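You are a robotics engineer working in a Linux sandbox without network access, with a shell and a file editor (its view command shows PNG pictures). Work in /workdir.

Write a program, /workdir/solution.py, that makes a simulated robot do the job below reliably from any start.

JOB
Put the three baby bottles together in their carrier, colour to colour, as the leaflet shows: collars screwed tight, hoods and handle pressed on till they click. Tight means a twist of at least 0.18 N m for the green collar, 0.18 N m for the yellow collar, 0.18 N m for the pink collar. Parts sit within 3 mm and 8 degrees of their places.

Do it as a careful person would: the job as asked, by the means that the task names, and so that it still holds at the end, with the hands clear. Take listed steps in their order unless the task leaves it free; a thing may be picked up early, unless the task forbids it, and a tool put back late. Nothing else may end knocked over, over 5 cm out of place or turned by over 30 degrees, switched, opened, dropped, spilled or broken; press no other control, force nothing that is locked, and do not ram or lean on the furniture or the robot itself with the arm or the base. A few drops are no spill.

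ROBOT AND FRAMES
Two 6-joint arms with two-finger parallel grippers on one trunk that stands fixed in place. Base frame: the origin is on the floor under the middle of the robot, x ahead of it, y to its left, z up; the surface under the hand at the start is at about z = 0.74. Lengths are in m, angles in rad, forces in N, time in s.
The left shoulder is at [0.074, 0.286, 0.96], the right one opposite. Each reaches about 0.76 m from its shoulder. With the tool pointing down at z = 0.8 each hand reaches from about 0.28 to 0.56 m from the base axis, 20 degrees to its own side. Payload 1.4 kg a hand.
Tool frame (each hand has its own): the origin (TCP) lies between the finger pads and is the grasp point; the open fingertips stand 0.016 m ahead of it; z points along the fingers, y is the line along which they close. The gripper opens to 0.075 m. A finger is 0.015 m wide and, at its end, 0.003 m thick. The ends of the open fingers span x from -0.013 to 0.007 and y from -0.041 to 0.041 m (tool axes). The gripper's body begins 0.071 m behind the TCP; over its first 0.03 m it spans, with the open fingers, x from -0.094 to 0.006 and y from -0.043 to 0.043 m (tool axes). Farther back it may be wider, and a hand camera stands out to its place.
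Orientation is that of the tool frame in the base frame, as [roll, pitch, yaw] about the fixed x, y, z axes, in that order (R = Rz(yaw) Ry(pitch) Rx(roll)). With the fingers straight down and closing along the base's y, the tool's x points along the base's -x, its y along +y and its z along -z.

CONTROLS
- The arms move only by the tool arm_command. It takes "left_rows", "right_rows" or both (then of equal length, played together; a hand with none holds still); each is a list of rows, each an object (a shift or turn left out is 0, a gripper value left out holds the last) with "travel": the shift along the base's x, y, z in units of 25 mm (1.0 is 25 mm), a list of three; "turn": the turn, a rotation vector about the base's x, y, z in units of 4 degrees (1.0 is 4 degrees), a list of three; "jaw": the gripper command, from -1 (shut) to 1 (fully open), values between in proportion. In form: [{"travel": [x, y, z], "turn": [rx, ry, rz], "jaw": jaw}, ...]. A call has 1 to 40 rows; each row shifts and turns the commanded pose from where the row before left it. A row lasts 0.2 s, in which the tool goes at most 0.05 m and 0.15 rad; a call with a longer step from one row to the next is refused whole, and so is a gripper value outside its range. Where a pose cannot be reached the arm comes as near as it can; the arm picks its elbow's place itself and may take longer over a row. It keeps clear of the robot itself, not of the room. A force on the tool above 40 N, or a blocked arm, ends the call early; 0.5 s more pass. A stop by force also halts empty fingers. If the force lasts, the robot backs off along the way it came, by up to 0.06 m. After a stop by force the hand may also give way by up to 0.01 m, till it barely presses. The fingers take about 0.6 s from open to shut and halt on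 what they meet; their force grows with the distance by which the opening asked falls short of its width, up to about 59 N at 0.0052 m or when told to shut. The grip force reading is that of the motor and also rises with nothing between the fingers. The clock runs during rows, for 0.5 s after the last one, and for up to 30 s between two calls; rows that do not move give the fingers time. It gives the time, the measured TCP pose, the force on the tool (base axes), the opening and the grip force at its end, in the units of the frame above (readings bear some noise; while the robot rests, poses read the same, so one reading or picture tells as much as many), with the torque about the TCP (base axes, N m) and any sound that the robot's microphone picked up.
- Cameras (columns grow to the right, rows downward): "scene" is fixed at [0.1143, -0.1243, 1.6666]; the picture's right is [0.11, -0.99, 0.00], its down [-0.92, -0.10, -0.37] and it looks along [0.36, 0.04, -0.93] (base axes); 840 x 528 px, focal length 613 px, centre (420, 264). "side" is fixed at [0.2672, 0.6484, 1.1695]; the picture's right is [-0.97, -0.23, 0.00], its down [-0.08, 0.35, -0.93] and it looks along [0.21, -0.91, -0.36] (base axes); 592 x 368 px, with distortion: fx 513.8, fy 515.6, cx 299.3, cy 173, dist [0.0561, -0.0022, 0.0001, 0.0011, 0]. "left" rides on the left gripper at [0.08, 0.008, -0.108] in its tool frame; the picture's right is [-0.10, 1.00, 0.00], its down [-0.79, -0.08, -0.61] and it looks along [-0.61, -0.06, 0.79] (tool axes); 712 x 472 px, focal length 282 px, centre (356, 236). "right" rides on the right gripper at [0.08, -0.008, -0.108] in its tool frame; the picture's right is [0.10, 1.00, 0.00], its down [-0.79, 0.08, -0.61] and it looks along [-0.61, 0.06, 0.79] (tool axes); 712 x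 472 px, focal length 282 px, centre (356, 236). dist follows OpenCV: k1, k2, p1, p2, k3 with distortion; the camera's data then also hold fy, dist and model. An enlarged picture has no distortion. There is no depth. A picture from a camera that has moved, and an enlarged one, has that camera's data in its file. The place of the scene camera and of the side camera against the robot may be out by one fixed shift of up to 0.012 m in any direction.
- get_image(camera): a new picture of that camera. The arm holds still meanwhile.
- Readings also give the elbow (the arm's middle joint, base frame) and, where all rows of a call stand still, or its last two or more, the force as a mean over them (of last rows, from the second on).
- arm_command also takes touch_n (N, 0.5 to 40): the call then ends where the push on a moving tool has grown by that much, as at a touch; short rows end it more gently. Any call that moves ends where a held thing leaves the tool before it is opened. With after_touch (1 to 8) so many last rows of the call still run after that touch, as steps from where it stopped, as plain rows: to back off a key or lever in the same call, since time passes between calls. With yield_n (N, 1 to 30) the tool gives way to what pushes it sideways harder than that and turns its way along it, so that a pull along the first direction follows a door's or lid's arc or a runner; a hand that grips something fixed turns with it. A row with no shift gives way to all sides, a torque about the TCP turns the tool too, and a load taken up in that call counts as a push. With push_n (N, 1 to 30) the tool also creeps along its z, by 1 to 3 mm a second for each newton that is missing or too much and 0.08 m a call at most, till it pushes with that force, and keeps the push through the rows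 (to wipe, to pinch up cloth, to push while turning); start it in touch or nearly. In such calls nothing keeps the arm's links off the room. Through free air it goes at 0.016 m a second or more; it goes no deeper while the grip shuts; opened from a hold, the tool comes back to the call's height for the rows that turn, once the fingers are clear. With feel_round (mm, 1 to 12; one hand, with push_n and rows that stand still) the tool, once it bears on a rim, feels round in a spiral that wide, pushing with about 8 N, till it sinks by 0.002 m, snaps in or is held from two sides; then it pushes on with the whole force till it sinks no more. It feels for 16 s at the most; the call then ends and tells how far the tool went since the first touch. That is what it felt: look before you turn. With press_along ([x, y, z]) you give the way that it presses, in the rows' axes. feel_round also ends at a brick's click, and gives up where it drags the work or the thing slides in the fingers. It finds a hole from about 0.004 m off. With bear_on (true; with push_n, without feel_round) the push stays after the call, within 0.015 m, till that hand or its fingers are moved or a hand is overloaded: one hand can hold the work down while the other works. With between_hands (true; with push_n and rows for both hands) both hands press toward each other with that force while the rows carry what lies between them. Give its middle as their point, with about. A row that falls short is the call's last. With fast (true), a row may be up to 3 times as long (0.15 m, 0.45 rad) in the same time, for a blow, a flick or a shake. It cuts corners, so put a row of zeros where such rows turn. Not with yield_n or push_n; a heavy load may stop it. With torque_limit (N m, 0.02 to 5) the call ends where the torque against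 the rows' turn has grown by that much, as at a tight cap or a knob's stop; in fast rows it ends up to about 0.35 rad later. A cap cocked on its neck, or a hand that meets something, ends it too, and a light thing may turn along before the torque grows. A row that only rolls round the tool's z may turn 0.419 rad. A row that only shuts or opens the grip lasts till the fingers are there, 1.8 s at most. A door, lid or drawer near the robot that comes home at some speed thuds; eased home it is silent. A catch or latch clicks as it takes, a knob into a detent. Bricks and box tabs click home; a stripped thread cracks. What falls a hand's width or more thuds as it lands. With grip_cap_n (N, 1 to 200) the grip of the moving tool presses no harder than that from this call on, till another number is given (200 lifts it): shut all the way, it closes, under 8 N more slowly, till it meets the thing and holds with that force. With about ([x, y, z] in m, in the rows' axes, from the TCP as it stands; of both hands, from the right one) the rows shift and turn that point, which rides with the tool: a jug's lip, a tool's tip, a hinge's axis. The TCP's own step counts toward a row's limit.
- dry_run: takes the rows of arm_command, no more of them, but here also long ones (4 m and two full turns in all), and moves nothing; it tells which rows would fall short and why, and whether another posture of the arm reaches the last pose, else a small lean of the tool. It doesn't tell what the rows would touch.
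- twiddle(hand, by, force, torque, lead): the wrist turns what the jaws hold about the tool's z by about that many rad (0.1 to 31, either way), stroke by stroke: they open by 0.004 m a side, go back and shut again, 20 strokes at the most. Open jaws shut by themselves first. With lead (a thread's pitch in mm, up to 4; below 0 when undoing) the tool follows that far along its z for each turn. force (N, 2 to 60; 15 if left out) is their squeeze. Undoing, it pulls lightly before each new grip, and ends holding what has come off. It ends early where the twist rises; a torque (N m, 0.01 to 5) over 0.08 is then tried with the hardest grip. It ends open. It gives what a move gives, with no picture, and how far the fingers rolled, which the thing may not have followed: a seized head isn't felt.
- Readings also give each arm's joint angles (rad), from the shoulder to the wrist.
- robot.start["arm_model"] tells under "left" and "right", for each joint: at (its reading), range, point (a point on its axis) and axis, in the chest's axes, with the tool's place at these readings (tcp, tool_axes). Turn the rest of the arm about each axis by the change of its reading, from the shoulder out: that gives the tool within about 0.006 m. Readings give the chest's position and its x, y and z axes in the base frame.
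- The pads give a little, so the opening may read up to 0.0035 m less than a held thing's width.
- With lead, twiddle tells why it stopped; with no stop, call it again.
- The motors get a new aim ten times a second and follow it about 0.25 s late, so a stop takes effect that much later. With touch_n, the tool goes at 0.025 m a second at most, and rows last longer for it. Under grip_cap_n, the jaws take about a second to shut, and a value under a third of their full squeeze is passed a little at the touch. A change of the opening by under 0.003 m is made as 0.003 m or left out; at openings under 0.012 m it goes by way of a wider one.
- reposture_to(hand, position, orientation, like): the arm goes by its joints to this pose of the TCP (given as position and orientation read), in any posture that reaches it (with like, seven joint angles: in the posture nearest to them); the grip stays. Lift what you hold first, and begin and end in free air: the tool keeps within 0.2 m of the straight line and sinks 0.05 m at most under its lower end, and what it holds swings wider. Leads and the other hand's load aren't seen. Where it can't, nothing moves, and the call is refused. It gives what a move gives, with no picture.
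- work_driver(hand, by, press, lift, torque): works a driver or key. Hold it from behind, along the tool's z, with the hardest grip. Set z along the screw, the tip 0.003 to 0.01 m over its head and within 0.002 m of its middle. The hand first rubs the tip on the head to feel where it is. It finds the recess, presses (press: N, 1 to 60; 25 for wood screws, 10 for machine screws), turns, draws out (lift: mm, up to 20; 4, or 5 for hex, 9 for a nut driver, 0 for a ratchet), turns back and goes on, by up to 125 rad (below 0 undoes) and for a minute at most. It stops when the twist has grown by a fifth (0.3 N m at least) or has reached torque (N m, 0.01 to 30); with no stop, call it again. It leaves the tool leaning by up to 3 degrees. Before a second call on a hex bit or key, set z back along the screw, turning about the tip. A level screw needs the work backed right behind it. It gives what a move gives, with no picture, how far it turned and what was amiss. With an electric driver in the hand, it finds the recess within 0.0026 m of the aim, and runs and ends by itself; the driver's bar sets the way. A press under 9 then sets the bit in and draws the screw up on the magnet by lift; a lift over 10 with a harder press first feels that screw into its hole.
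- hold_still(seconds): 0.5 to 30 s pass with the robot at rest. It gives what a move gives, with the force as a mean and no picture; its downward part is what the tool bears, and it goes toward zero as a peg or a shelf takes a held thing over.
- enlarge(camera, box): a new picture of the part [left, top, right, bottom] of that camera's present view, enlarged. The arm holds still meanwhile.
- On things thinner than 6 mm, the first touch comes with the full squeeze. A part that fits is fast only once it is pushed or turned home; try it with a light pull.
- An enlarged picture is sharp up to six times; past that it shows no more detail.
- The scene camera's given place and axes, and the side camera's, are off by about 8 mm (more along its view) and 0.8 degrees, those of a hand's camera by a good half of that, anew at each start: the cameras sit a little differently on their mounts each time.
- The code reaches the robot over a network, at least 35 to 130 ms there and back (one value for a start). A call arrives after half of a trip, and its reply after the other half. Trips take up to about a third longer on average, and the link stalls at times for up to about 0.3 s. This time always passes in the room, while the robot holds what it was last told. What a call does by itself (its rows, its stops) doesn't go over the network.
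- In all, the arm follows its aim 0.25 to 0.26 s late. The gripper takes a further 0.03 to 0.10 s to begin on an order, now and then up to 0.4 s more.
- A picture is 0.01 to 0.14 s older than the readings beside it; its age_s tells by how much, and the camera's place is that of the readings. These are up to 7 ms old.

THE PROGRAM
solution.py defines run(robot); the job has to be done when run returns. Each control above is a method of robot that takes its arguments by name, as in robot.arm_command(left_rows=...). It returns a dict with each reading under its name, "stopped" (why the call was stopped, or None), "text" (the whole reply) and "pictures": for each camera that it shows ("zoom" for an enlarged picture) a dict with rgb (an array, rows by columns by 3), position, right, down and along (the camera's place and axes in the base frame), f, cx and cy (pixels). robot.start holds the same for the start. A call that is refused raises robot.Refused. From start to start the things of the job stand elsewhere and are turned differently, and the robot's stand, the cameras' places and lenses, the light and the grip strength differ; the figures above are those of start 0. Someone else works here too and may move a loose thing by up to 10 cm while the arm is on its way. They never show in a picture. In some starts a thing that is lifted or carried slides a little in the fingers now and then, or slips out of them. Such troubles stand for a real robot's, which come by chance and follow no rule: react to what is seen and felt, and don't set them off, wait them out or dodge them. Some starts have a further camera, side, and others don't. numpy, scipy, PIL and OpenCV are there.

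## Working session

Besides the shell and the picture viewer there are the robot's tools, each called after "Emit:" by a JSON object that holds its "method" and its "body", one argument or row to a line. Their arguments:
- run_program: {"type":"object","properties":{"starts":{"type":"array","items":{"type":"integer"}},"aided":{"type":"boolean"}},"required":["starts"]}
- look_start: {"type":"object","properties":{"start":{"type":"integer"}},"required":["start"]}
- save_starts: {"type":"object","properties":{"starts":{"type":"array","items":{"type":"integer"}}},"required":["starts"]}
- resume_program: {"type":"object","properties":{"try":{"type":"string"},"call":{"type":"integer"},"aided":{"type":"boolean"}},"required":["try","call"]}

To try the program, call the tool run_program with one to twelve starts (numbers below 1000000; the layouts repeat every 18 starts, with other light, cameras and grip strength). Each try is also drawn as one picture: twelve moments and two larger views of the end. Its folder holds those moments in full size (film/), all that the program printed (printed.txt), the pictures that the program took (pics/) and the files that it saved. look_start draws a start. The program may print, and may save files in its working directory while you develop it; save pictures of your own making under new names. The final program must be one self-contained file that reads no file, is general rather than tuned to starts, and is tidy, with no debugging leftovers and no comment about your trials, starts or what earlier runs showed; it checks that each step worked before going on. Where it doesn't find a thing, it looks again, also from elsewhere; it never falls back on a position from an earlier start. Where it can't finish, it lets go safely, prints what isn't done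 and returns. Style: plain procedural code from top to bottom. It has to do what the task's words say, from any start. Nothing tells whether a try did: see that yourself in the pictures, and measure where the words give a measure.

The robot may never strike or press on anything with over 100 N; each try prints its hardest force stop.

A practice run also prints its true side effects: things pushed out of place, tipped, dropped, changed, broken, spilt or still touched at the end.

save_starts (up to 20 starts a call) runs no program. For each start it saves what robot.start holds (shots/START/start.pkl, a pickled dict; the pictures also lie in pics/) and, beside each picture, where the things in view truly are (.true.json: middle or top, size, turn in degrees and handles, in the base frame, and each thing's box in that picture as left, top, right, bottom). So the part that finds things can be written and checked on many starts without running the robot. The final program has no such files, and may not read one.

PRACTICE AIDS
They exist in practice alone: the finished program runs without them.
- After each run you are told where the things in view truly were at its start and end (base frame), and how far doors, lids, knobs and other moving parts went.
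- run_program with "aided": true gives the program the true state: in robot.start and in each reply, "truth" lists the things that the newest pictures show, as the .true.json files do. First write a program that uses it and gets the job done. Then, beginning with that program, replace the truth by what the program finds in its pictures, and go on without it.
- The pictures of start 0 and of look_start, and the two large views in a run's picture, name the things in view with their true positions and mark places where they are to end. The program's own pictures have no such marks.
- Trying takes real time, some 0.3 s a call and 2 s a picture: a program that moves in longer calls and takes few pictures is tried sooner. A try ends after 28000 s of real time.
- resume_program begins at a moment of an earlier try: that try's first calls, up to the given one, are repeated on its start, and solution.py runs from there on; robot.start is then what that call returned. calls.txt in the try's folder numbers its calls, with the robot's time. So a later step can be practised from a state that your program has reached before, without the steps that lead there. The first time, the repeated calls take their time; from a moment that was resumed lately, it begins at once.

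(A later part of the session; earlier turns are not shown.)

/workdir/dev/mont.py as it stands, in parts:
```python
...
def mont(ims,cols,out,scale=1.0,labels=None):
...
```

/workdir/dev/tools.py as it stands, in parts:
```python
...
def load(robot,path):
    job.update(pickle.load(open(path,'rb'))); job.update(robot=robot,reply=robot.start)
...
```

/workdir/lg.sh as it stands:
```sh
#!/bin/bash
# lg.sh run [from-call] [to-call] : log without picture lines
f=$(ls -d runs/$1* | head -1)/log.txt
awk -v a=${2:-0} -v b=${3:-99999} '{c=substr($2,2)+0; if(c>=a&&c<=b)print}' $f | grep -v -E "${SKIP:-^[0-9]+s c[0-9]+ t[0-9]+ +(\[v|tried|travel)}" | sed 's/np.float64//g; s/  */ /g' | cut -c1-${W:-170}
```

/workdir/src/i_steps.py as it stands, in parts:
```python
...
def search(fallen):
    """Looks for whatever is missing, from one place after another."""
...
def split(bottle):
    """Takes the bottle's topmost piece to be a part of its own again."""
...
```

```bash
cd /workdir; ls runs/048_start60/pics | grep png | tr '\n' ' ' | cut -c1-3000 | head -c 2600; echo; awk '$4!="arm_command" && $2>330 && $2<600 {printf "%s:%s ",$1,$2}' runs/048_start60/calls.txt; cat dev/mont.py
```

```text
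000_left.png 000_right.png 000_scene.png 000_side.png 001_scene.png 002_left.png 003_right.png 007_zoom.png 008_zoom.png 009_zoom.png 010_zoom.png 012_zoom.png 013_left.png 016_zoom.png 017_left.png 021_zoom.png 022_right.png 024_zoom.png 025_right.png 030_right.png 032_zoom.png 040_zoom.png 044_zoom.png 045_zoom.png 059_zoom.png 060_zoom.png 072_zoom.png 073_zoom.png 082_zoom.png 083_zoom.png 090_zoom.png 091_zoom.png 093_zoom.png 094_zoom.png 097_zoom.png 098_zoom.png 103_right.png 106_zoom.png 110_zoom.png 114_zoom.png 115_zoom.png 120_zoom.png 121_zoom.png 125_zoom.png 126_zoom.png 129_zoom.png 130_zoom.png 132_zoom.png 133_zoom.png 138_right.png 140_zoom.png 149_zoom.png 153_zoom.png 154_zoom.png 159_zoom.png 160_zoom.png 162_zoom.png 163_zoom.png 166_zoom.png 167_zoom.png 172_right.png 174_zoom.png 178_zoom.png 182_zoom.png 183_zoom.png 190_zoom.png 191_zoom.png 195_zoom.png 196_zoom.png 198_zoom.png 199_zoom.png 203_left.png 205_zoom.png 214_zoom.png 217_zoom.png 218_zoom.png 226_zoom.png 227_zoom.png 234_zoom.png 235_zoom.png 239_zoom.png 240_zoom.png 242_zoom.png 243_zoom.png 248_right.png 250_zoom.png 254_zoom.png 258_zoom.png 259_zoom.png 268_zoom.png 269_zoom.png 276_zoom.png 277_zoom.png 280_zoom.png 281_zoom.png 283_zoom.png 284_zoom.png 288_right.png 291_zoom.png 300_zoom.png 303_zoom.png 304_zoom.png 305_zoom.png 306_zoom.png 312_zoom.png 313_zoom.png 315_zoom.png 316_zoom.png 321_left.png 323_zoom.png 331_zoom.png 334_zoom.png 335_zoom.png 336_zoom.png 337_zoom.png 343_zoom.png 344_zoom.png 354_zoom.png 355_zoom.png 357_zoom.png 358_zoom.png 363_zoom.png 365_right.png 366_zoom.png 367_zoom.png 369_right.png 371_zoom.png 375_zoom.png 378_zoom.png 379_zoom.png 380_zoom.png 381_zoom.png 382_zoom.png 384_zoom.png 388_zoom.png 393_zoom.png 396_right.png 397_zoom.png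 398_zoom.png 400_zoom.png 401_zoom.png 402_zoom.png 403_zoom.png 405_right.png 406_zoom.png 409_zoom.png 410_zoom.png 411_zoom.png 412_zoom.png 416_zoom.png 417_zoom.png 418_zoom.png 419_zoom.png 422_zoom.png 423_zoom.png 424_zoom.png 425_zoom.png 428_zoom.png 429_zoom.png 430_zoom.png 431_zoom.png 435_zoom.png 436_zoom.png 437_zoom.png 438_zoom.png 441_zoom.png 442_zoom.png 443_zoom.png 444_zoom.png 447_zoom.png 448_zoom.png 449_zoom.png 450_zoom.png 453_zoom.png 454_zoom.png 455_zoom.png 456_zoom.png 460_zoom.png 461_zoom.png 462_zoom.png 463_zoom.png 466_zoom.png 467_zoom.png 468_zoom.png 469_zoom.png 471_zoom.png 472_zoom.png 473_zoom.png 474_zoom.png 476_zoom.png 477_zoom.png 478_zoom.png 479_zoom.png 483_zoom.png 484_zoom.png 485_zoom.png 486_zoom.png 489_zoom.png 490_zoom.p
222:340.3 223:340.8 232:356.5 233:356.9 239:364.0 240:364.5 243:366.7 244:367.2 246:368.8 247:369.3 251:379.4 253:381.7 261:400.4 264:408.8 265:409.2 266:409.9 267:410.4 273:416.8 274:418.1 276:419.9 277:420.3 281:428.7 283:430.8 290:446.8 293:454.6 294:455.2 295:455.7 296:456.2 302:466.7 303:467.2 312:484.1 313:484.6 315:485.9 316:486.5 320:496.9 322:501.6 323:502.3 324:502.5 326:505.3 328:507.6 332:513.6 335:519.2 336:520.2 337:520.9 338:522.5 339:523.8 340:525.2 344:536.3 349:548.6 351:553.0 352:553.7 353:553.9 355:557.8 356:558.0 357:558.1 358:558.3 360:565.5 361:566.1 364:572.5 365:572.7 366:572.9 367:573.0 370:583.5 371:583.7 372:583.9 373:584.1 376:594.2 377:594.4 378:594.6 379:594.8 import sys,cv2,numpy as np
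def mont(ims,cols,out,scale=1.0,labels=None):
    ims=[cv2.imread(i) if isinstance(i,str) else i for i in ims]
    h=max(i.shape[0] for i in ims); w=max(i.shape[1] for i in ims)
    rows=(len(ims)+cols-1)//cols
    M=np.zeros((rows*h,cols*w,3),np.uint8)
    for k,i in enumerate(ims):
        i=i.copy()
        if labels: cv2.putText(i,str(labels[k]),(5,20),0,0.7,(0,0,255),2)
        M[k//cols*h:k//cols*h+i.shape[0],k%cols*w:k%cols*w+i.shape[1]]=i
    if scale!=1: M=cv2.resize(M,None,fx=scale,fy=scale,interpolation=cv2.INTER_AREA if scale<1 else cv2.INTER_CUBIC)
    cv2.imwrite(out,M)
if __name__=='__main__':
    mont(sys.argv[4:],int(sys.argv[2]),sys.argv[1],float(sys.argv[3]),[a.split('/')[-1][:-4] for a in sys.argv[4:]])
```

```bash
cd /workdir/runs/048_start60/pics; python3 ../../../dev/mont.py /workdir/view/a.png 4 0.5 336_zoom.png 337_zoom.png 343_zoom.png 344_zoom.png 354_zoom.png 355_zoom.png 357_zoom.png 358_zoom.png 366_zoom.png 371_zoom.png 375_zoom.png 378_zoom.png 379_zoom.png 380_zoom.png 381_zoom.png 384_zoom.png
```

```text
(no output)
```

View /workdir/view/a.png

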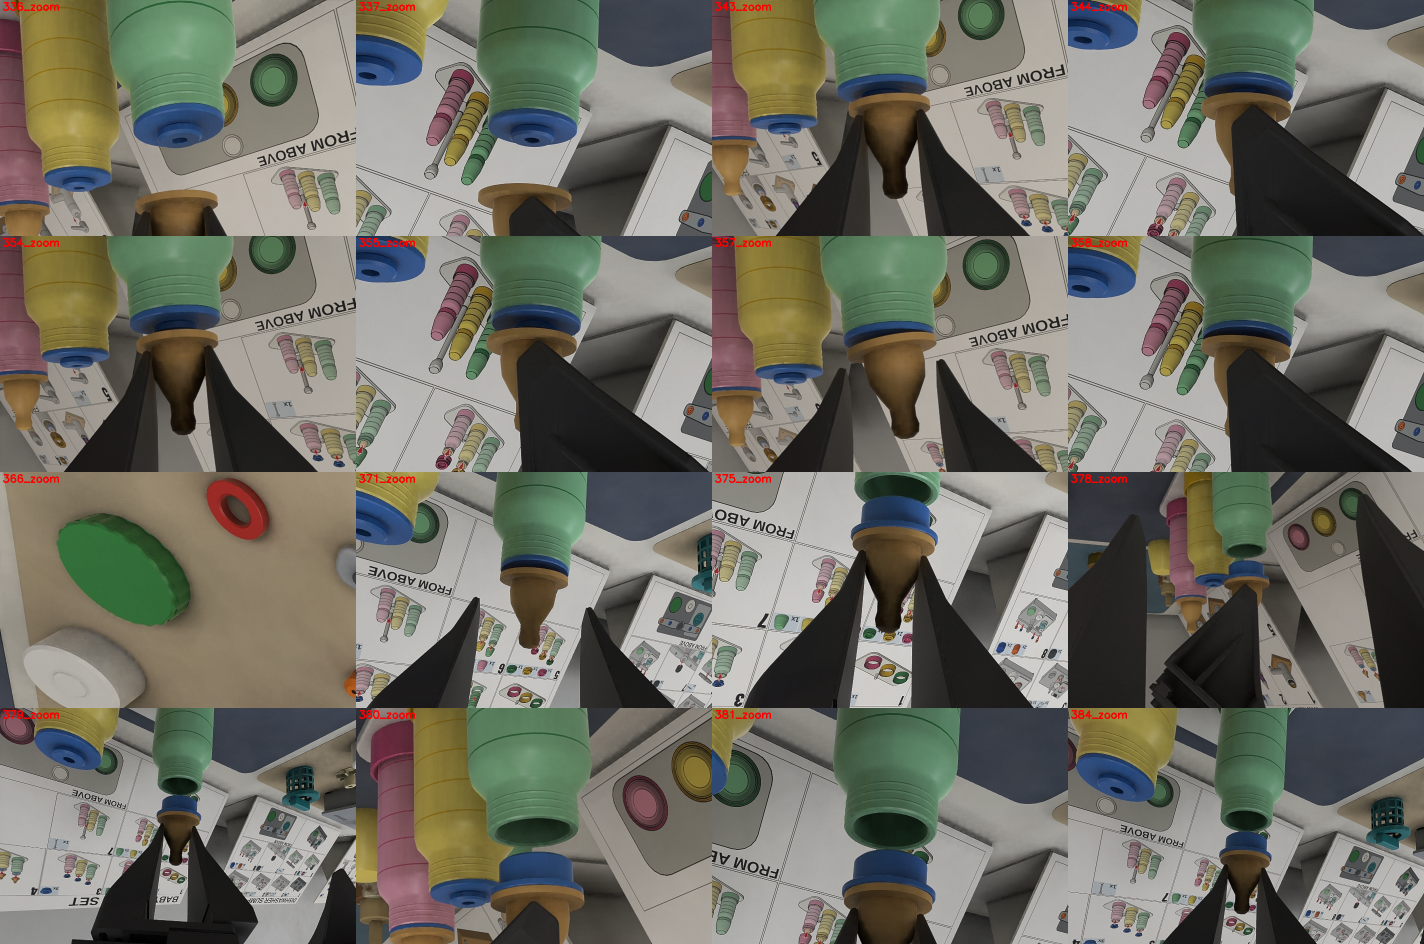

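```bash
cd /workdir; python3 - <<'E'
import re,glob
for f in sorted(glob.glob('runs/04[07]*/log.txt')):
    L=open(f).read().split('\n'); held=off=at=None
    for l in L:
        t=re.sub(r' +',' ',l.split(' ',3)[-1]).strip() if l.count(' ')>3 else ''
        if t.startswith('at amber'): at=t.split('teat ')[1].split(' miss')[0]
        if t.startswith('held'): held=t[5:]
        if t.startswith('off'): off=t[4:].split(' True')[0]
        if re.match('(sits|ASKEW) amber',t): print(f.split('start')[1][:2],at.replace('tilt ','').replace('turn ',''),'|',re.sub(r'\] \[.*\]',']',held)[:-5],'|',off,'|',t[0],t.split('teat ')[1].split(' TRUE')[0][:-5])
E
```

```text
36 right 42 50 | [ 7.4 0.2 21.3] 0.0201 | [-0.257 0.217 0.679] 0.2 | s 0.8 -0.1 0.0
36 left 36 -20 | [ 6.5 -0.1 23.3] 0.0208 | [0.121 0.32 0.847] 0.3 | s 0.2 -0.0 0.1
37 right 33 20 | [ 8.1 -0.1 21.5] 0.0199 | [0. 0.3 2.4] 0.2 | s 0.7 0.5 0.1
37 right 27 10 | [ 3.9 0.1 22.4] 0.0207 | [-0.256 0.094 1.19 ] 0.4 | s 0.3 0.2 0.1
37 left 39 -40 | [ 6.3 -0.1 22.7] 0.0207 | [-0. -0.3 2.8] 0.2 | s 0.4 0.2 0.2
39 left 39 -30 | [ 7.1 -1. 20.5] 0.0196 | [0.4 0.2 1.4] 0.3 | s 0.6 0.1 0.1
39 right 39 20 | [ 6. 0.2 22.1] 0.0210 | [-0.183 -0.139 -0.848] 0.1 | s 0.3 0.4 0.1
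39 left 42 50 | [ 7.6 -1.2 21.3] 0.0206 | [0.1 0.1 1.6] 0.1 | s 0.4 0.2 0.2
40 left 30 -10 | [ 7.6 -0.2 24.4] 0.0211 | [-0.6 -0.1 1.4] 0.4 | A 1.1 0.5 0.2
40 right 42 30 | [ 3.4 0.1 20.4] 0.0302 | [-0.305 0.445 0.945] 1.5 | s 0.4 0.2 0.1
40 right 39 50 | [ 3.7 1.1 20.7] 0.0300 | [ 0.3 -0.1 1.4] 1.4 | s 0.4 0.5 0.1
40 left 33 0 | [ 5.5 -0.2 24.8] 0.0210 | [0.418 0.239 1.001] 0.3 | s 0.7 0.5 0.1
44 right 27 20 | [ 6.9 0.1 23.3] 0.0204 | [ 0.136 -0.316 1.265] 0.0 | s 0.8 0.4 0.0
44 left 30 -30 | [ 6.1 -0. 23. ] 0.0209 | [ 0.091 -0.053 1.249] 0.3 | s 0.2 0.4 0.2
44 left 39 50 | [ 7.6 -0.1 22.7] 0.0204 | [0.3 0.1 1.7] 0.2 | s 0.2 0.2 0.2
41 left 30 -10 | [ 9. -0.2 22.6] 0.0203 | [-0. -0.1 2.1] 0.4 | s 0.4 0.4 0.1
41 left 24 -30 | [ 4. 0.1 23.2] 0.0203 | [ 0.2 -0.1 2.9] 0.1 | s 0.6 0.4 0.1
41 right 36 20 | [ 7.9 0.1 22.7] 0.0207 | [-0.5 0.3 1.5] 0.9 | s 0.4 0.2 0.2
42 left 45 20 | [ 6.4 0.2 21.5] 0.0201 | [0.5 0. 2.3] 0.1 | s 0.8 0.2 0.0
42 right 39 60 | [ 7.2 -0. 22.7] 0.0213 | [0.2 0.3 2.4] 0.2 | s 0.6 0.4 0.1
42 right 30 50 | [ 6.7 0. 23. ] 0.0201 | [ 0.4 -0.3 1.8] 0.5 | s 0.4 0.8 0.1
43 right 33 10 | [ 4. 0.1 24.1] 0.0207 | [ 0.185 -0.248 0.611] 0.3 | s 0.3 0.4 0.2
43 left 24 -20 | [ 5.8 -0.2 22.1] 0.0209 | [-0.2 -0.4 2.5] 0.3 | s 0.1 0.2 0.0
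43 right 42 50 | [ 8.5 -0. 21.4] 0.0202 | [ 0.398 -0.227 1.273] 0.1 | s 0.5 0.4 0.2
46 left 36 -40 | [ 8.3 -0. 22.1] 0.0199 | [-0.38 0.134 0.838] 0.2 | s 0.4 0.1 0.1
46 left 48 20 | [ 9.3 -0.2 22.6] 0.0207 | [-0.5 -0.2 2.3] 1.3 | s 0.4 0.7 0.1
46 left 36 30 | [ 7.5 -0.1 23.5] 0.0203 | [ 0.5 -0.3 1.8] 0.2 | A 9.7 1.5 21.8
46 left 39 -40 | [ 9.4 -0. 22.4] 0.0203 | [0.265 0.326 0.938] 0.2 | s 0.6 0.4 0.1
47 right 33 0 | [10.8 0. 23.4] 0.0205 | [-0.1 -0.3 2.3] 0.3 | s 0.3 0.3 0.1
47 left 33 10 | [ 7.6 -0.3 23.2] 0.0212 | [-0.3 -0.1 2.2] 0.3 | s 0.5 0.2 0.1
47 left 30 -40 | [ 8.3 -0.6 24.1] 0.0209 | [-0.29 -0.422 1. ] 0.2 | s 0.3 0.4 0.1
48 left 30 -20 | [ 4.6 0. 22.6] 0.0209 | [-0.5 0.3 2.7] 0.2 | A 6.0 2.9 13.0
48 right 42 0 | [ 4.4 0.9 24.2] 0.0211 | [-0.2 0.5 1.6] 0.3 | s 0.4 0.5 0.1
48 left 21 -30 | [ 6. -0.1 23.5] 0.0209 | [-0.241 0.095 1.193] 0.4 | s 0.2 0.5 0.2
48 left 15 -60 | [ 3.5 -0. 22.4] 0.0205 | [ 0.2 -0. 2. ] 0.3 | s 0.5 0.2 0.1
49 right 45 60 | [ 8.6 -0. 20.7] 0.0198 | [0.2 0.1 1.4] 0.3 | s 0.5 0.5 0.1
49 left 42 70 | [ 6.6 -0.1 23.1] 0.0211 | [-0.064 0.13 0.947] 0.2 | s 0.5 0.4 0.2
49 left 36 70 | [ 6.8 -0.1 23.5] 0.0207 | [-0.2 0.4 2.3] 0.5 | s 0.6 0.5 0.1
49 right 54 0 | [ 9. -0.1 19.8] 0.0199 | [-0.265 0.066 -0.329] 0.2 | s 0.8 0.4 0.2
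50 right 24 10 | [ 5.8 0.1 22.6] 0.0205 | [0.295 0.242 1.157] 0.2 | s 0.2 0.5 0.1
50 right 33 -20 | [ 7.4 0.1 22.5] 0.0205 | [-0.1 -0.3 1.3] 0.3 | s 0.3 0.3 0.3
50 right 45 30 | [ 8.8 0.1 22.3] 0.0205 | [-0.625 -0.261 0.557] 0.5 | s 0.4 0.2 0.2
51 right 30 -20 | [ 5.2 0. 23.2] 0.0203 | [-0.402 0.269 0.885] 0.3 | s 0.5 0.4 0.1
51 right 27 40 | [ 7.5 0. 22.9] 0.0203 | [-0.148 0.46 0.81 ] 0.2 | s 0.3 0.2 0.1
51 right 42 50 | [ 3.3 -1.1 19.9] 0.0191 | [0.2 0.7 2.1] 0.4 | s 0.8 0.4 0.0
52 left 33 -20 | [ 6.4 -0. 22.8] 0.0210 | [ 0.062 -0.011 1.086] 0.3 | s 0.1 0.4 0.1
52 left 42 -60 | [ 8.9 -0.4 23.4] 0.0204 | [0.024 0.361 1.097] 0.8 | A 9.5 1.7 21.0
52 left 30 -20 | [ 7.9 -0. 21.6] 0.0207 | [0.2 0.2 1.9] 0.5 | s 0.4 0.4 0.1
52 right 45 70 | [ 8.7 0.1 21.6] 0.0210 | [ 0.1 -0.4 1.8] 0.5 | s 0.4 0.3 0.0
```

```bash
cd /workdir; python3 - <<'E'
import re,glob,numpy as np
for f in sorted(glob.glob('runs/04[07]*/log.txt')):
    L=open(f).read().split('\n'); v=off=None
    for l in L:
        t=re.sub(r' +',' ',l.split(' ',3)[-1]).strip() if l.count(' ')>3 else ''
        num=lambda s:np.array([float(x) for x in re.search(r'\[(.*?)\]',s)[1].split()])
        if t.startswith('top off blue'): v=num(t)
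        if t.startswith('off'): off=num(t)
        if re.match('(sits|ASKEW) amber',t) and v is not None: print(f.split('start')[1][:2],'vent',v[:2].round(1),'%.1f'%np.hypot(*v[:2]),'teat',off.round(1),t[0],t.split('teat ')[1].split(' TRUE')[0][:-5], l.split()[1] if t[0]=='A' else '')
E
```

```text
41 vent [-0.4 -0.3] 0.5 teat [-0.  -0.1  2.1] s 0.4 0.4 0.1 
41 vent [0.2 0.2] 0.2 teat [ 0.2 -0.1  2.9] s 0.6 0.4 0.1 
41 vent [-0.1  0.2] 0.2 teat [-0.5  0.3  1.5] s 0.4 0.2 0.2 
42 vent [ 0.3 -0.3] 0.4 teat [0.5 0.  2.3] s 0.8 0.2 0.0 
42 vent [ 0.4 -0. ] 0.4 teat [0.2 0.3 2.4] s 0.6 0.4 0.1 
42 vent [0.5 0.3] 0.6 teat [ 0.4 -0.3  1.8] s 0.4 0.8 0.1 
43 vent [0.2 0.1] 0.3 teat [ 0.2 -0.2  0.6] s 0.3 0.4 0.2 
43 vent [ 0.4 -0. ] 0.4 teat [-0.2 -0.4  2.5] s 0.1 0.2 0.0 
43 vent [0.3 0.5] 0.5 teat [ 0.4 -0.2  1.3] s 0.5 0.4 0.2 
46 vent [0.4 0.1] 0.4 teat [-0.4  0.1  0.8] s 0.4 0.1 0.1 
46 vent [ 0.3 -0.3] 0.5 teat [-0.5 -0.2  2.3] s 0.4 0.7 0.1 
46 vent [0.1 0.4] 0.4 teat [ 0.5 -0.3  1.8] A 9.7 1.5 21.8 c544
46 vent [0.2 0.4] 0.4 teat [0.3 0.3 0.9] s 0.6 0.4 0.1 
47 vent [0. 0.] 0.0 teat [-0.1 -0.3  2.3] s 0.3 0.3 0.1 
47 vent [0.3 0.4] 0.6 teat [-0.3 -0.1  2.2] s 0.5 0.2 0.1 
47 vent [0.2 0.3] 0.3 teat [-0.3 -0.4  1. ] s 0.3 0.4 0.1 
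48 vent [-0.  -0.3] 0.3 teat [-0.5  0.3  2.7] A 6.0 2.9 13.0 c307
48 vent [ 0.  -0.1] 0.1 teat [-0.2  0.5  1.6] s 0.4 0.5 0.1 
48 vent [ 0.5 -0. ] 0.5 teat [-0.2  0.1  1.2] s 0.2 0.5 0.2 
48 vent [0.4 0.2] 0.4 teat [ 0.2 -0.   2. ] s 0.5 0.2 0.1 
49 vent [0.2 0. ] 0.2 teat [0.2 0.1 1.4] s 0.5 0.5 0.1 
49 vent [-0.1 -0.3] 0.3 teat [-0.1  0.1  0.9] s 0.5 0.4 0.2 
49 vent [ 0.1 -0.4] 0.5 teat [-0.2  0.4  2.3] s 0.6 0.5 0.1 
49 vent [-0.3 -0.7] 0.8 teat [-0.3  0.1 -0.3] s 0.8 0.4 0.2 
50 vent [0.3 0.3] 0.4 teat [0.3 0.2 1.2] s 0.2 0.5 0.1 
50 vent [-0.1  0.3] 0.3 teat [-0.1 -0.3  1.3] s 0.3 0.3 0.3 
50 vent [0.2 0.2] 0.3 teat [-0.6 -0.3  0.6] s 0.4 0.2 0.2 
51 vent [ 0.3 -0.2] 0.3 teat [-0.4  0.3  0.9] s 0.5 0.4 0.1 
51 vent [0.3 0.2] 0.4 teat [-0.1  0.5  0.8] s 0.3 0.2 0.1 
51 vent [0.4 0.1] 0.4 teat [0.2 0.7 2.1] s 0.8 0.4 0.0 
52 vent [ 0.3 -0.2] 0.4 teat [ 0.1 -0.   1.1] s 0.1 0.4 0.1 
52 vent [ 0.4 -0.6] 0.7 teat [0.  0.4 1.1] A 9.5 1.7 21.0 c311
52 vent [0.2 0.3] 0.4 teat [0.2 0.2 1.9] s 0.4 0.4 0.1 
52 vent [-0.2  0.3] 0.4 teat [ 0.1 -0.4  1.8] s 0.4 0.3 0.0 
```

```bash
cd /workdir; for a in "46 541 544" "52 308 311" "48 304 307"; do set -- $a; SKIP='tried|home|creep|pre ' W=100 ./lg.sh 047_start$1 $2 $3 | cut -d' ' -f2,4-; done; python3 - <<'E'
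import sys,re; sys.path.insert(0,'dev')
from mont import mont
fs=[]
for s,c in((46,544),(52,311),(48,307)):
    L=[l for l in open(f'runs/047_start{s}/log.txt') if '[v' in l and c-3<=int(l.split()[1][1:])<=c and 'refit' not in l]
    fs+=[f"runs/047_start{s}/v{int(l.split('[v')[1].split()[0]):03d}.jpg" for l in L[-3:]]
mont(fs,3,'view/a.png',0.6)
E
```

```text
c541 [v195 right bo0.84/172 bo0.83/424 te0.67/133 bo0.82/142]
c541 refit amber teat 0.99 [v196 right bo0.84/172 bo0.83/424 te0.99/130 bo0.82/142]
c541 off [ 0.5 -0.3 1.8] 0.2 True 0.99 0.84
c543 [v197 left ho0.00/64 bo0.74/182 ho1.00/16 bo0.78/69 te0.15/195 ca0.99/68 bo0.83/428]
c543 refit amber teat 0.93 [v198 left ho0.00/64 bo0.74/182 ho1.00/16 bo0.78/69 te0.93/196 
c544 [v199 right bo0.93/120 bo0.83/444 te0.89/130 bo0.81/150]
c544 ASKEW amber teat 9.7 1.5 21.8 0.89 TRUE [0.552, -0.024] z0.854 y-99.0 t22
c308 [v104 right te0.64/132 co0.99/71 bo0.71/172 bo0.94/137]
c308 refit amber teat 0.99 [v105 right te0.99/130 co0.99/71 bo0.71/172 bo0.94/137]
c308 off [0.024 0.361 1.097] 0.8 True 0.99 0.71
c310 [v106 left te0.18/187 ho0.44/36 bo0.58/168 bo0.79/86 bo0.84/317 ca0.41/17]
c310 refit amber teat 0.95 [v107 left te0.95/191 ho0.44/36 bo0.58/168 bo0.79/86 bo0.84/317
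c310 refit green bottle 0.58 [v108 left te0.95/191 ho0.44/36 bo0.58/168 bo0.79/86 bo0.84/3
c310 refit green bottle 0.58 [v109 left te0.95/191 ho0.44/36 bo0.58/168 bo0.79/86 bo0.84/3
c311 [v110 right te0.98/124 co0.98/81 bo0.79/146 bo0.89/149]
c311 ASKEW amber teat 9.5 1.7 21.0 0.98 TRUE [0.451, 0.035] z0.855 y-132.0 t21
c304 [v100 right te0.65/127 bo0.89/98 bo0.84/163 co0.95/61 bo0.94/165]
c304 refit amber teat 1.00 [v101 right te1.00/127 bo0.89/98 bo0.84/163 co0.95/61 bo0.94/16
c304 off [-0.5 0.3 2.7] 0.2 True 1.00 0.84
c306 [v102 left te0.31/188 ho0.76/21 bo0.74/237 bo0.85/172 ho0.90/121 ca0.86/59 bo0.56/71]
c306 refit amber teat 0.92 [v103 left te0.92/203 ho0.76/21 bo0.74/237 bo0.85/172 ho0.90/12
c307 [v104 right te0.85/123 bo0.90/136 bo0.83/131 co0.97/61 ho0.33/15 bo0.91/161]
c307 ASKEW amber teat 6.0 2.9 13.0 0.85 TRUE [0.509, 0.087] z0.859 y-161.0 t13
```

View /workdir/view/a.png

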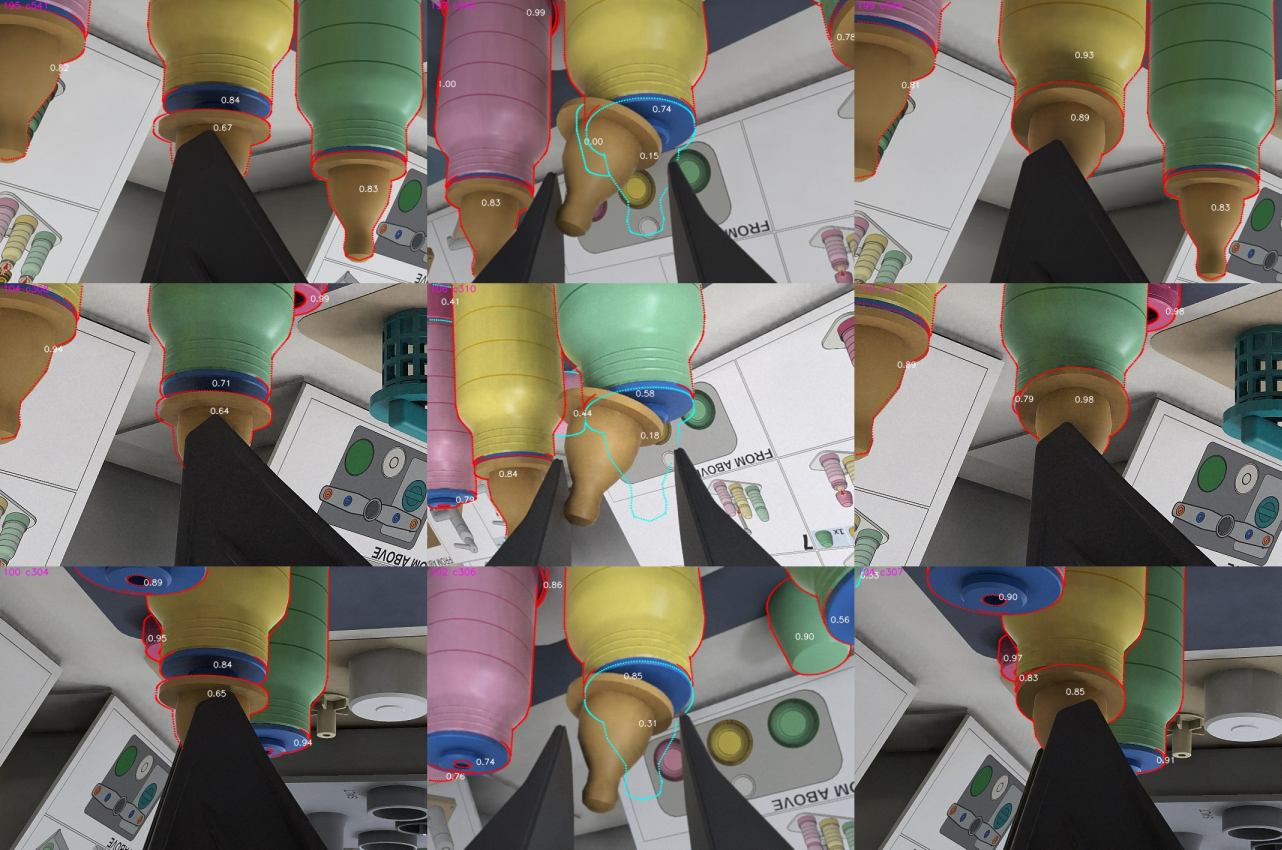

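```bash
cd /workdir/runs/048_start64/pics; python3 - <<'E'
import sys,glob,cv2; sys.path.insert(0,'/workdir/dev')
from mont import mont
fs=sorted(glob.glob('*.png'))
fs=[f for f in fs if 440<int(f[:3])<800]
print(len(fs))
ims=[cv2.resize(cv2.imread(f),(178,118),interpolation=cv2.INTER_AREA) for f in fs[:100]]
mont(ims,10,'/workdir/view/a.png',0.8,[f[:3] for f in fs])
E
```

```text
80
```

View /workdir/view/a.png

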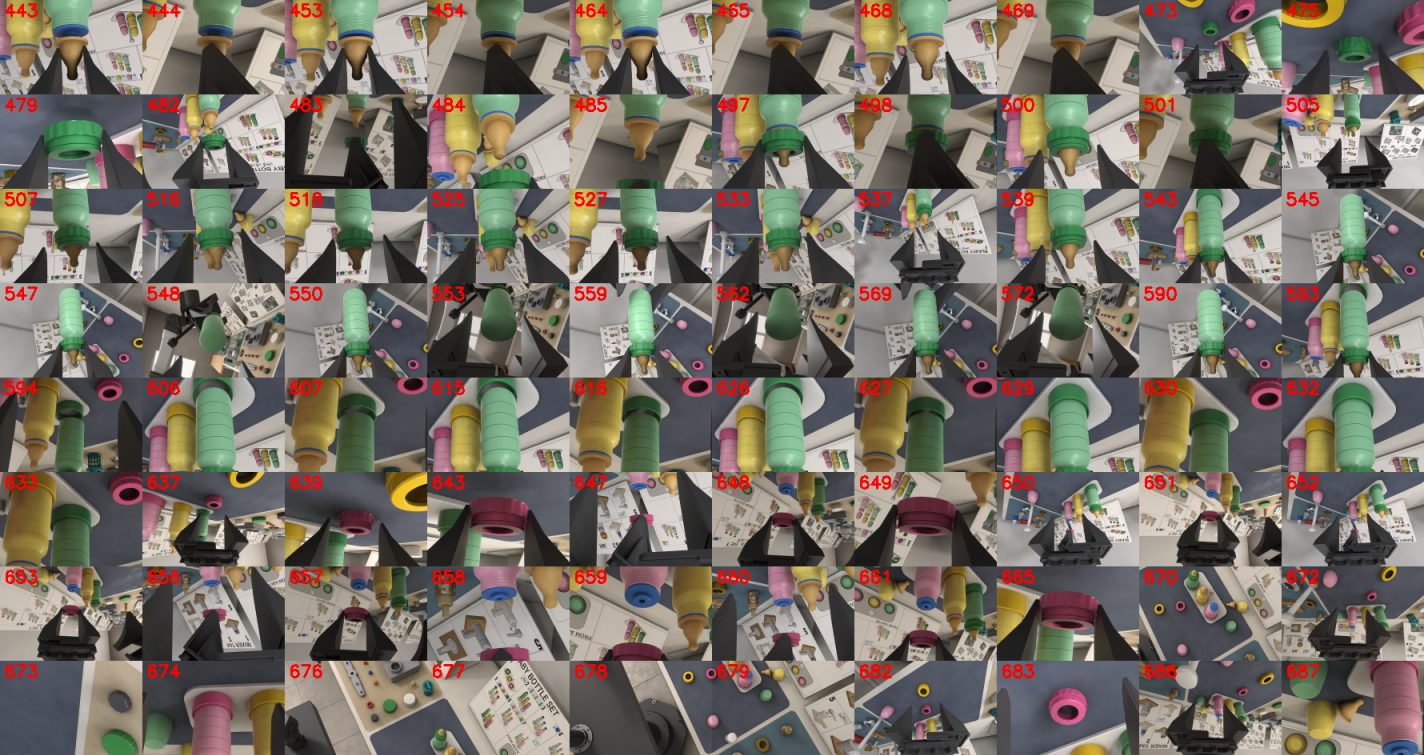

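```bash
cd /workdir/runs/048_start64/pics; python3 ../../../dev/mont.py /workdir/view/a.png 3 0.62 593_zoom.png 594_zoom.png 633_zoom.png 637*.png 643_zoom.png 647_zoom.png 648_zoom.png 650*.png 670*.png; python3 - <<'E'
import json,glob,numpy as np
for n in (593,594,632,633,637,639,643,647,648):
    f=glob.glob(f'{n}*.json')[0]; d=json.load(open(f)); print(f,{k:v for k,v in d.items() if k in('position','along','camera')})
E
ls ../film
```

```text
593_zoom.json {'position': [0.4473, 0.1445, 0.9373], 'along': [0.7653, -0.597, -0.2408]}
594_zoom.json {'position': [0.3831, -0.213, 0.9983], 'along': [0.3957, 0.6876, -0.6088]}
632_zoom.json {'position': [0.4464, 0.1463, 0.8948], 'along': [0.7755, -0.5993, -0.1987]}
633_zoom.json {'position': [0.3824, -0.2134, 0.9962], 'along': [0.3905, 0.6861, -0.6138]}
637_right.json {'position': [0.3646, -0.0349, 0.8358], 'along': [0.7604, 0.5722, -0.3073]}
639_zoom.json {'position': [0.3635, -0.0345, 0.7986], 'along': [0.76, 0.5716, -0.3092]}
643_zoom.json {'position': [0.3624, -0.0369, 0.8164], 'along': [0.7594, 0.5748, -0.3048]}
647_zoom.json {'position': [0.3269, 0.1044, 0.9727], 'along': [0.7246, -0.6014, -0.3366]}
648_zoom.json {'position': [0.4837, -0.1959, 0.969], 'along': [0.6275, 0.7255, -0.2825]}
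00_0s.png
01_38s.png
02_80s.png
03_105s.png
04_153s.png
05_220s.png
06_306s.png
07_422s.png
08_584s.png
09_682s.png
10_803s.png
11_923s.png
```

View /workdir/view/a.png

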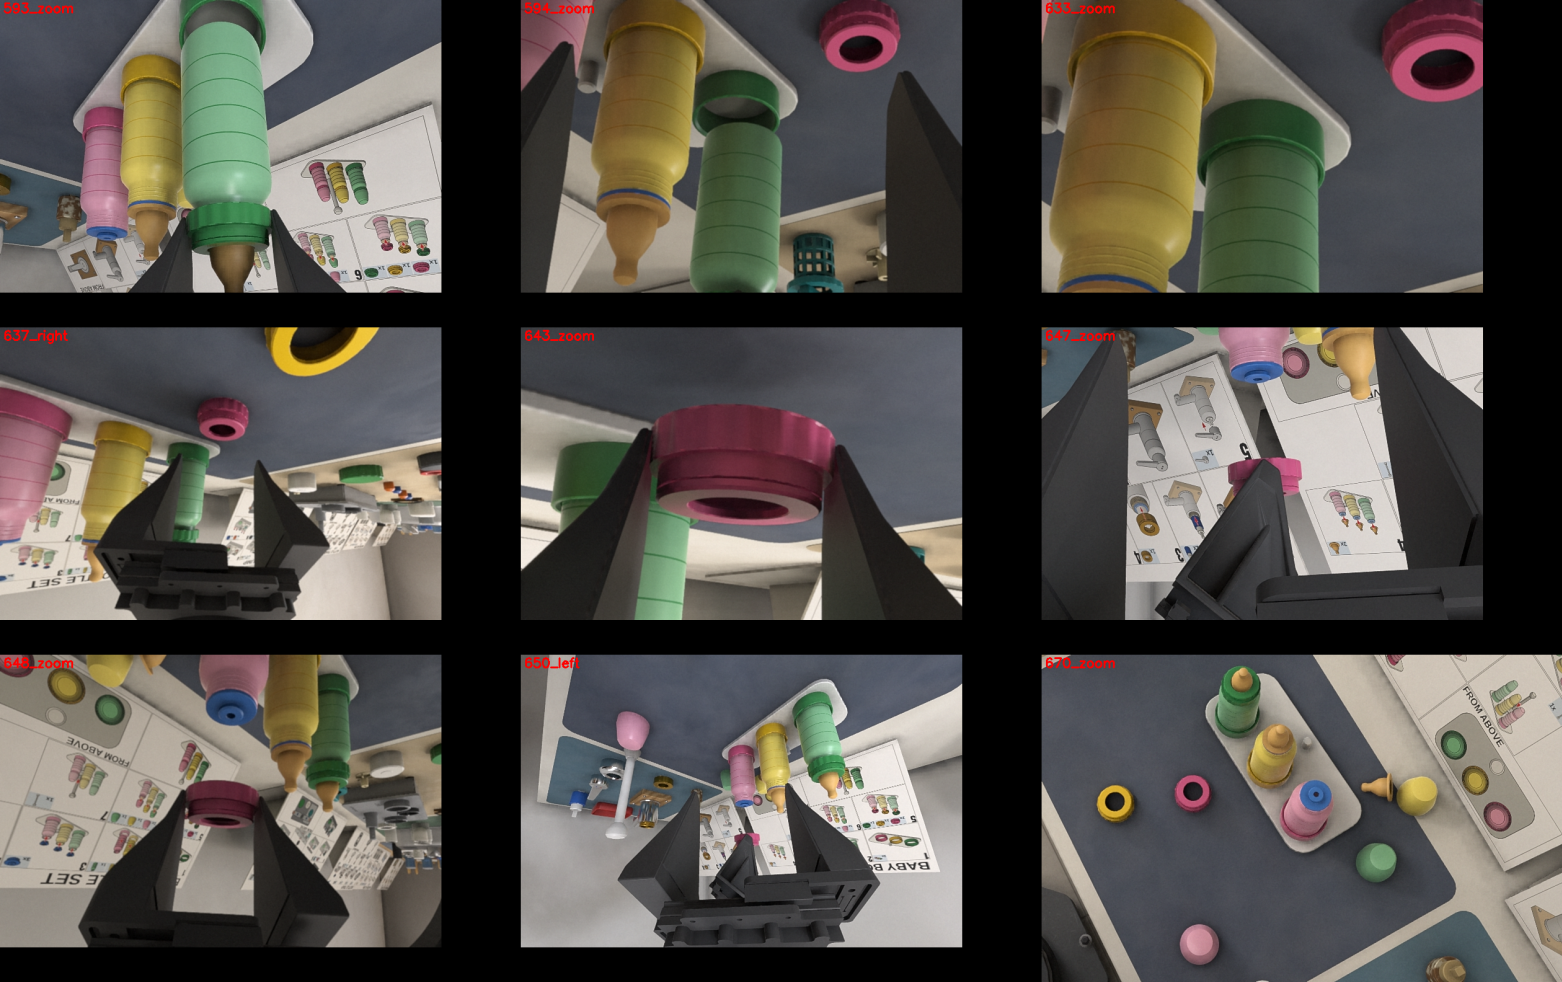

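```bash
cd /workdir/runs/048_start64/pics; python3 ../../../dev/mont.py /workdir/view/a.png 4 0.55 468_zoom.png 473*.png 482_zoom.png 497*.png 505*.png 516*.png 533*.png 537*.png 539*.png 543*.png 545*.png 547*.png
```

```text
(no output)
```

View /workdir/view/a.png

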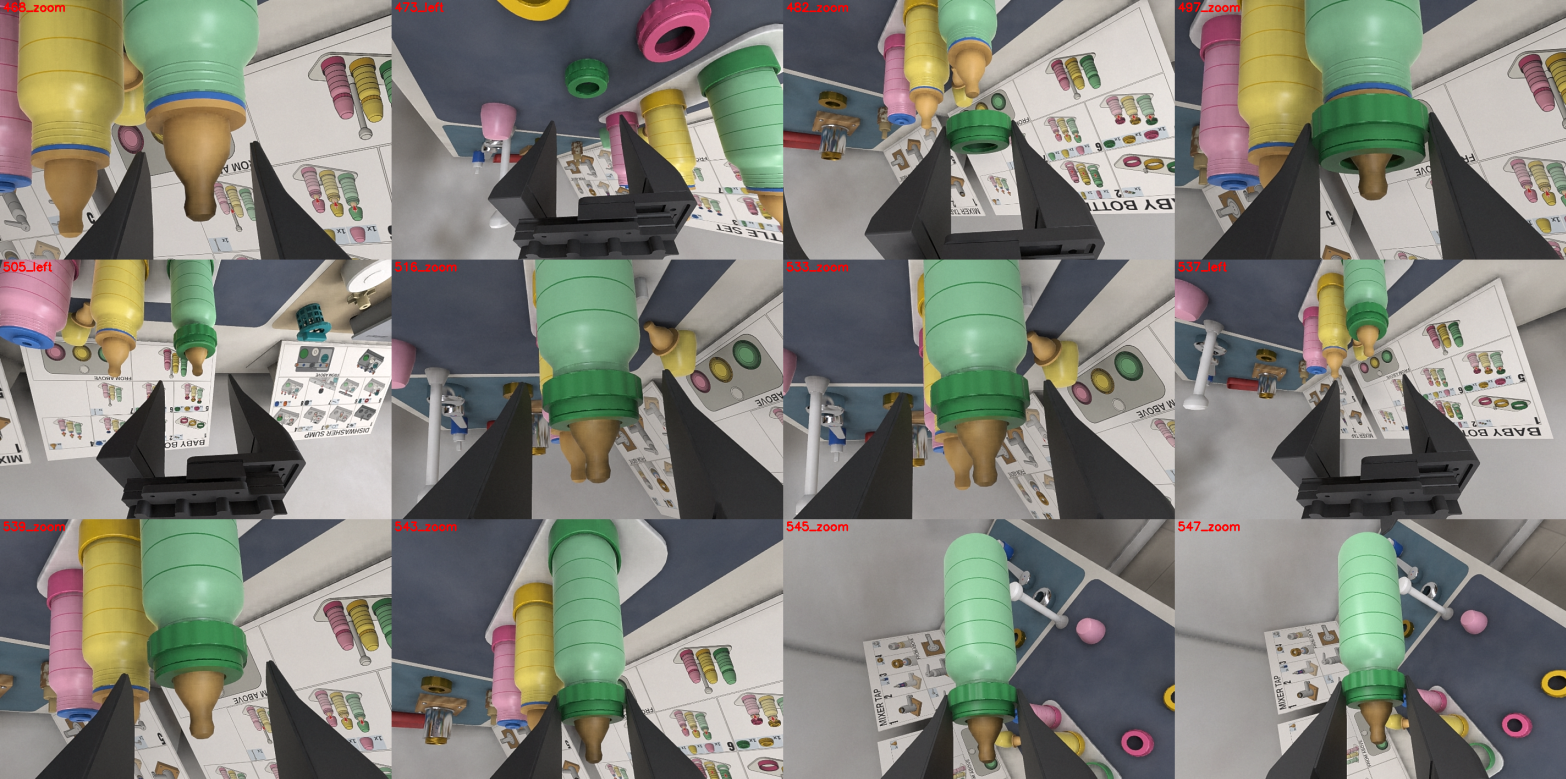

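```bash
cd /workdir/runs/048_start64/pics; python3 - <<'E'
import sys,glob,cv2; sys.path.insert(0,'/workdir/dev')
from mont import mont
fs=sorted(glob.glob('*.png'))
fs=[f for f in fs if 285<int(f[:3])<445]
print(len(fs))
ims=[cv2.resize(cv2.imread(f),(222,147),interpolation=cv2.INTER_AREA) for f in fs[:56]]
mont(ims,7,'/workdir/view/a.png',1,[f[:3] for f in fs])
E
```

```text
46
```

View /workdir/view/a.png

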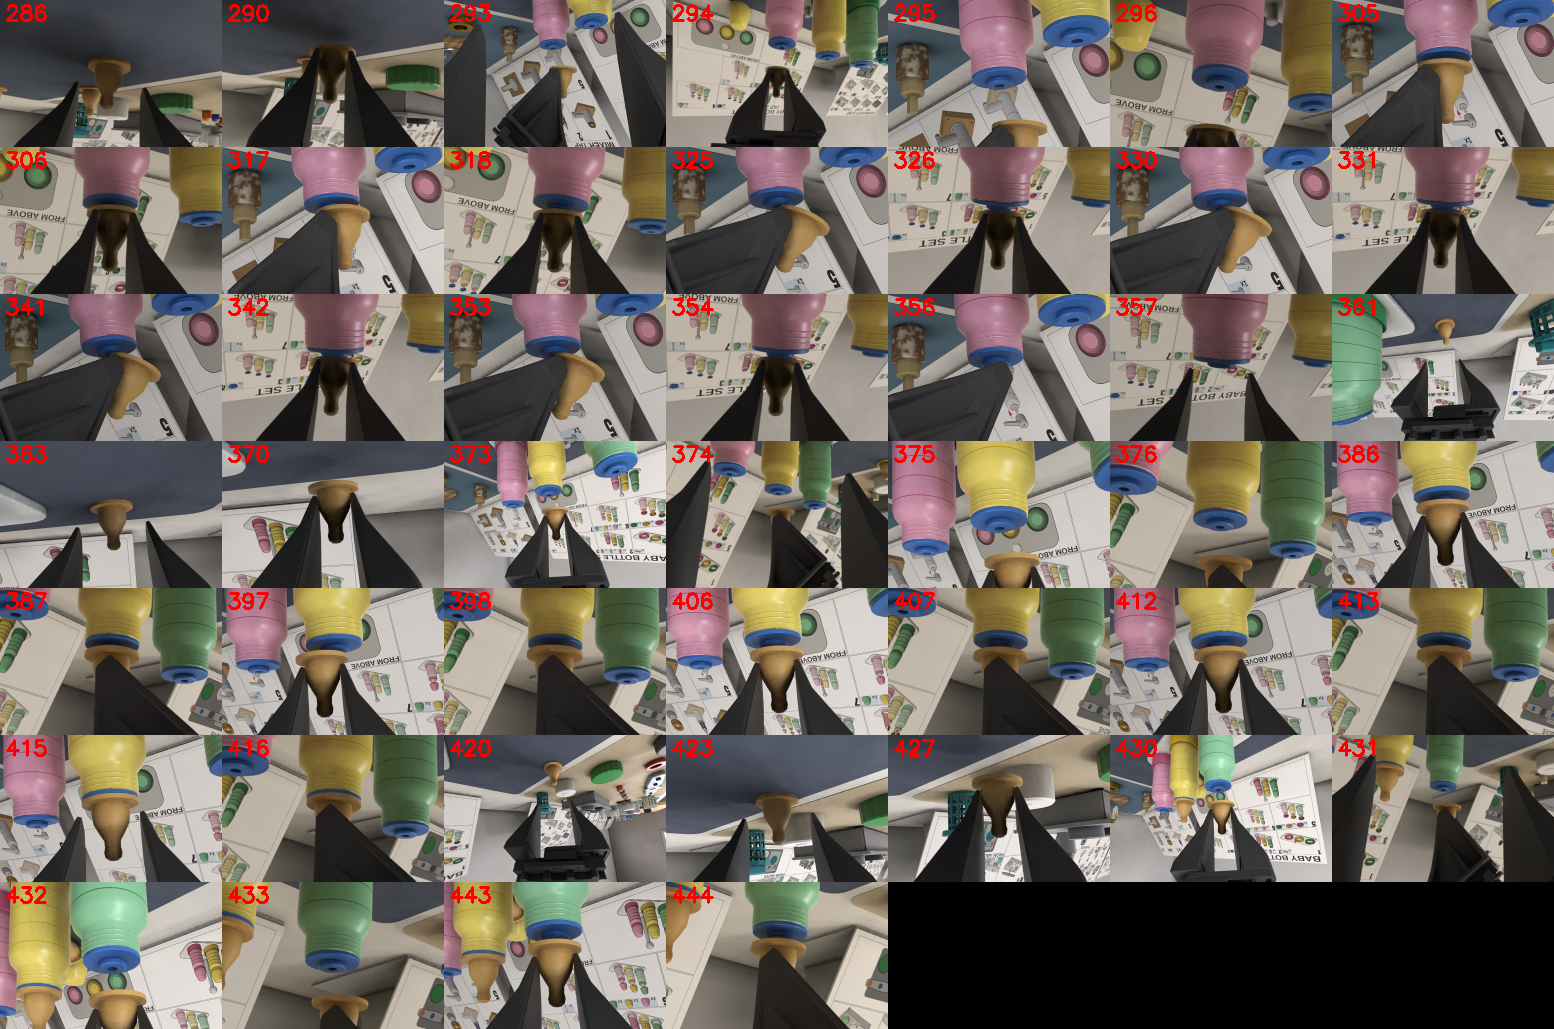

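```bash
cd /workdir; for k in "amber teat" "blue vent" collar hood bottle handle carrier; do echo -n "$k refits: "; grep -h "refit" runs/047*/log.txt | grep -c "refit [a-z]* \?$k\|refit $k"; done; grep -c " off " runs/047*/log.txt | tr '\n' ' '; grep -n "observe(\|refit(\|fine_fit(\|rough_fit(\|look(" src/*.py | cut -c1-150; cp -r src src_048
```

```text
amber teat refits: 52
blue vent refits: 6
collar refits: 5
hood refits: 20
bottle refits: 154
handle refits: 12
carrier refits: 19
runs/047_start41/log.txt:50 runs/047_start42/log.txt:48 runs/047_start43/log.txt:57 runs/047_start46/log.txt:65 runs/047_start47/log.txt:40 runs/047_start48/log.txt:47 runs/047_start49/log.txt:69 runs/047_start50/log.txt:47 runs/047_start51/log.txt:55 runs/047_start52/log.txt:63 src/c_estimate.py:269:def rough_fit(view, parts):
src/c_estimate.py:314:def fine_fit(view, parts, x0, reaches):
src/c_estimate.py:355:def observe(view, parts, reaches=None):
src/c_estimate.py:361:        rough_fit(view, parts)
src/c_estimate.py:368:        P = fine_fit(view, parts, x0, reaches)
src/c_estimate.py:377:def refit(view, part, mover, sigmas, pivot):
src/c_estimate.py:387:        rough_fit(view, [part])
src/c_estimate.py:389:        P = fine_fit(view, [part], x0, (24, 16, 10, 6, 4, 3))
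src/f_find.py:90:    observe(view, [part], reaches)
src/f_find.py:168:def look(camera, middle=None, reach=None):
src/f_find.py:170:    observe(view, job['parts'])
src/f_find.py:192:        view = look(camera, middle, reach)
src/f_find.py:196:                    refit(view, part, mover, sigmas, pivot_of(part))
src/h_hands.py:66:    if review(look(hand)):
src/h_hands.py:195:        if any(review(look(camera)) for camera in HANDS) or not arrived or not has_room(part, grip, seat):
src/i_steps.py:14:    observe(close_up(hand, tool_pose(hand)[:3, 3], 0.06), [add_part('fingers', 'black', np.eye(4), np.zeros(6), hand)])
src/i_steps.py:26:            view = look(hand)
src/i_steps.py:44:            look(hand)
src/i_steps.py:68:            observe(view, job['parts'])
src/i_steps.py:127:    review(look('scene', seat_point(seat), 0.2))
src/i_steps.py:242:            look(hand, foot, 0.06)
src/i_steps.py:323:            look(turner, part_pose(bottle)[:3, 3], 0.06)
```

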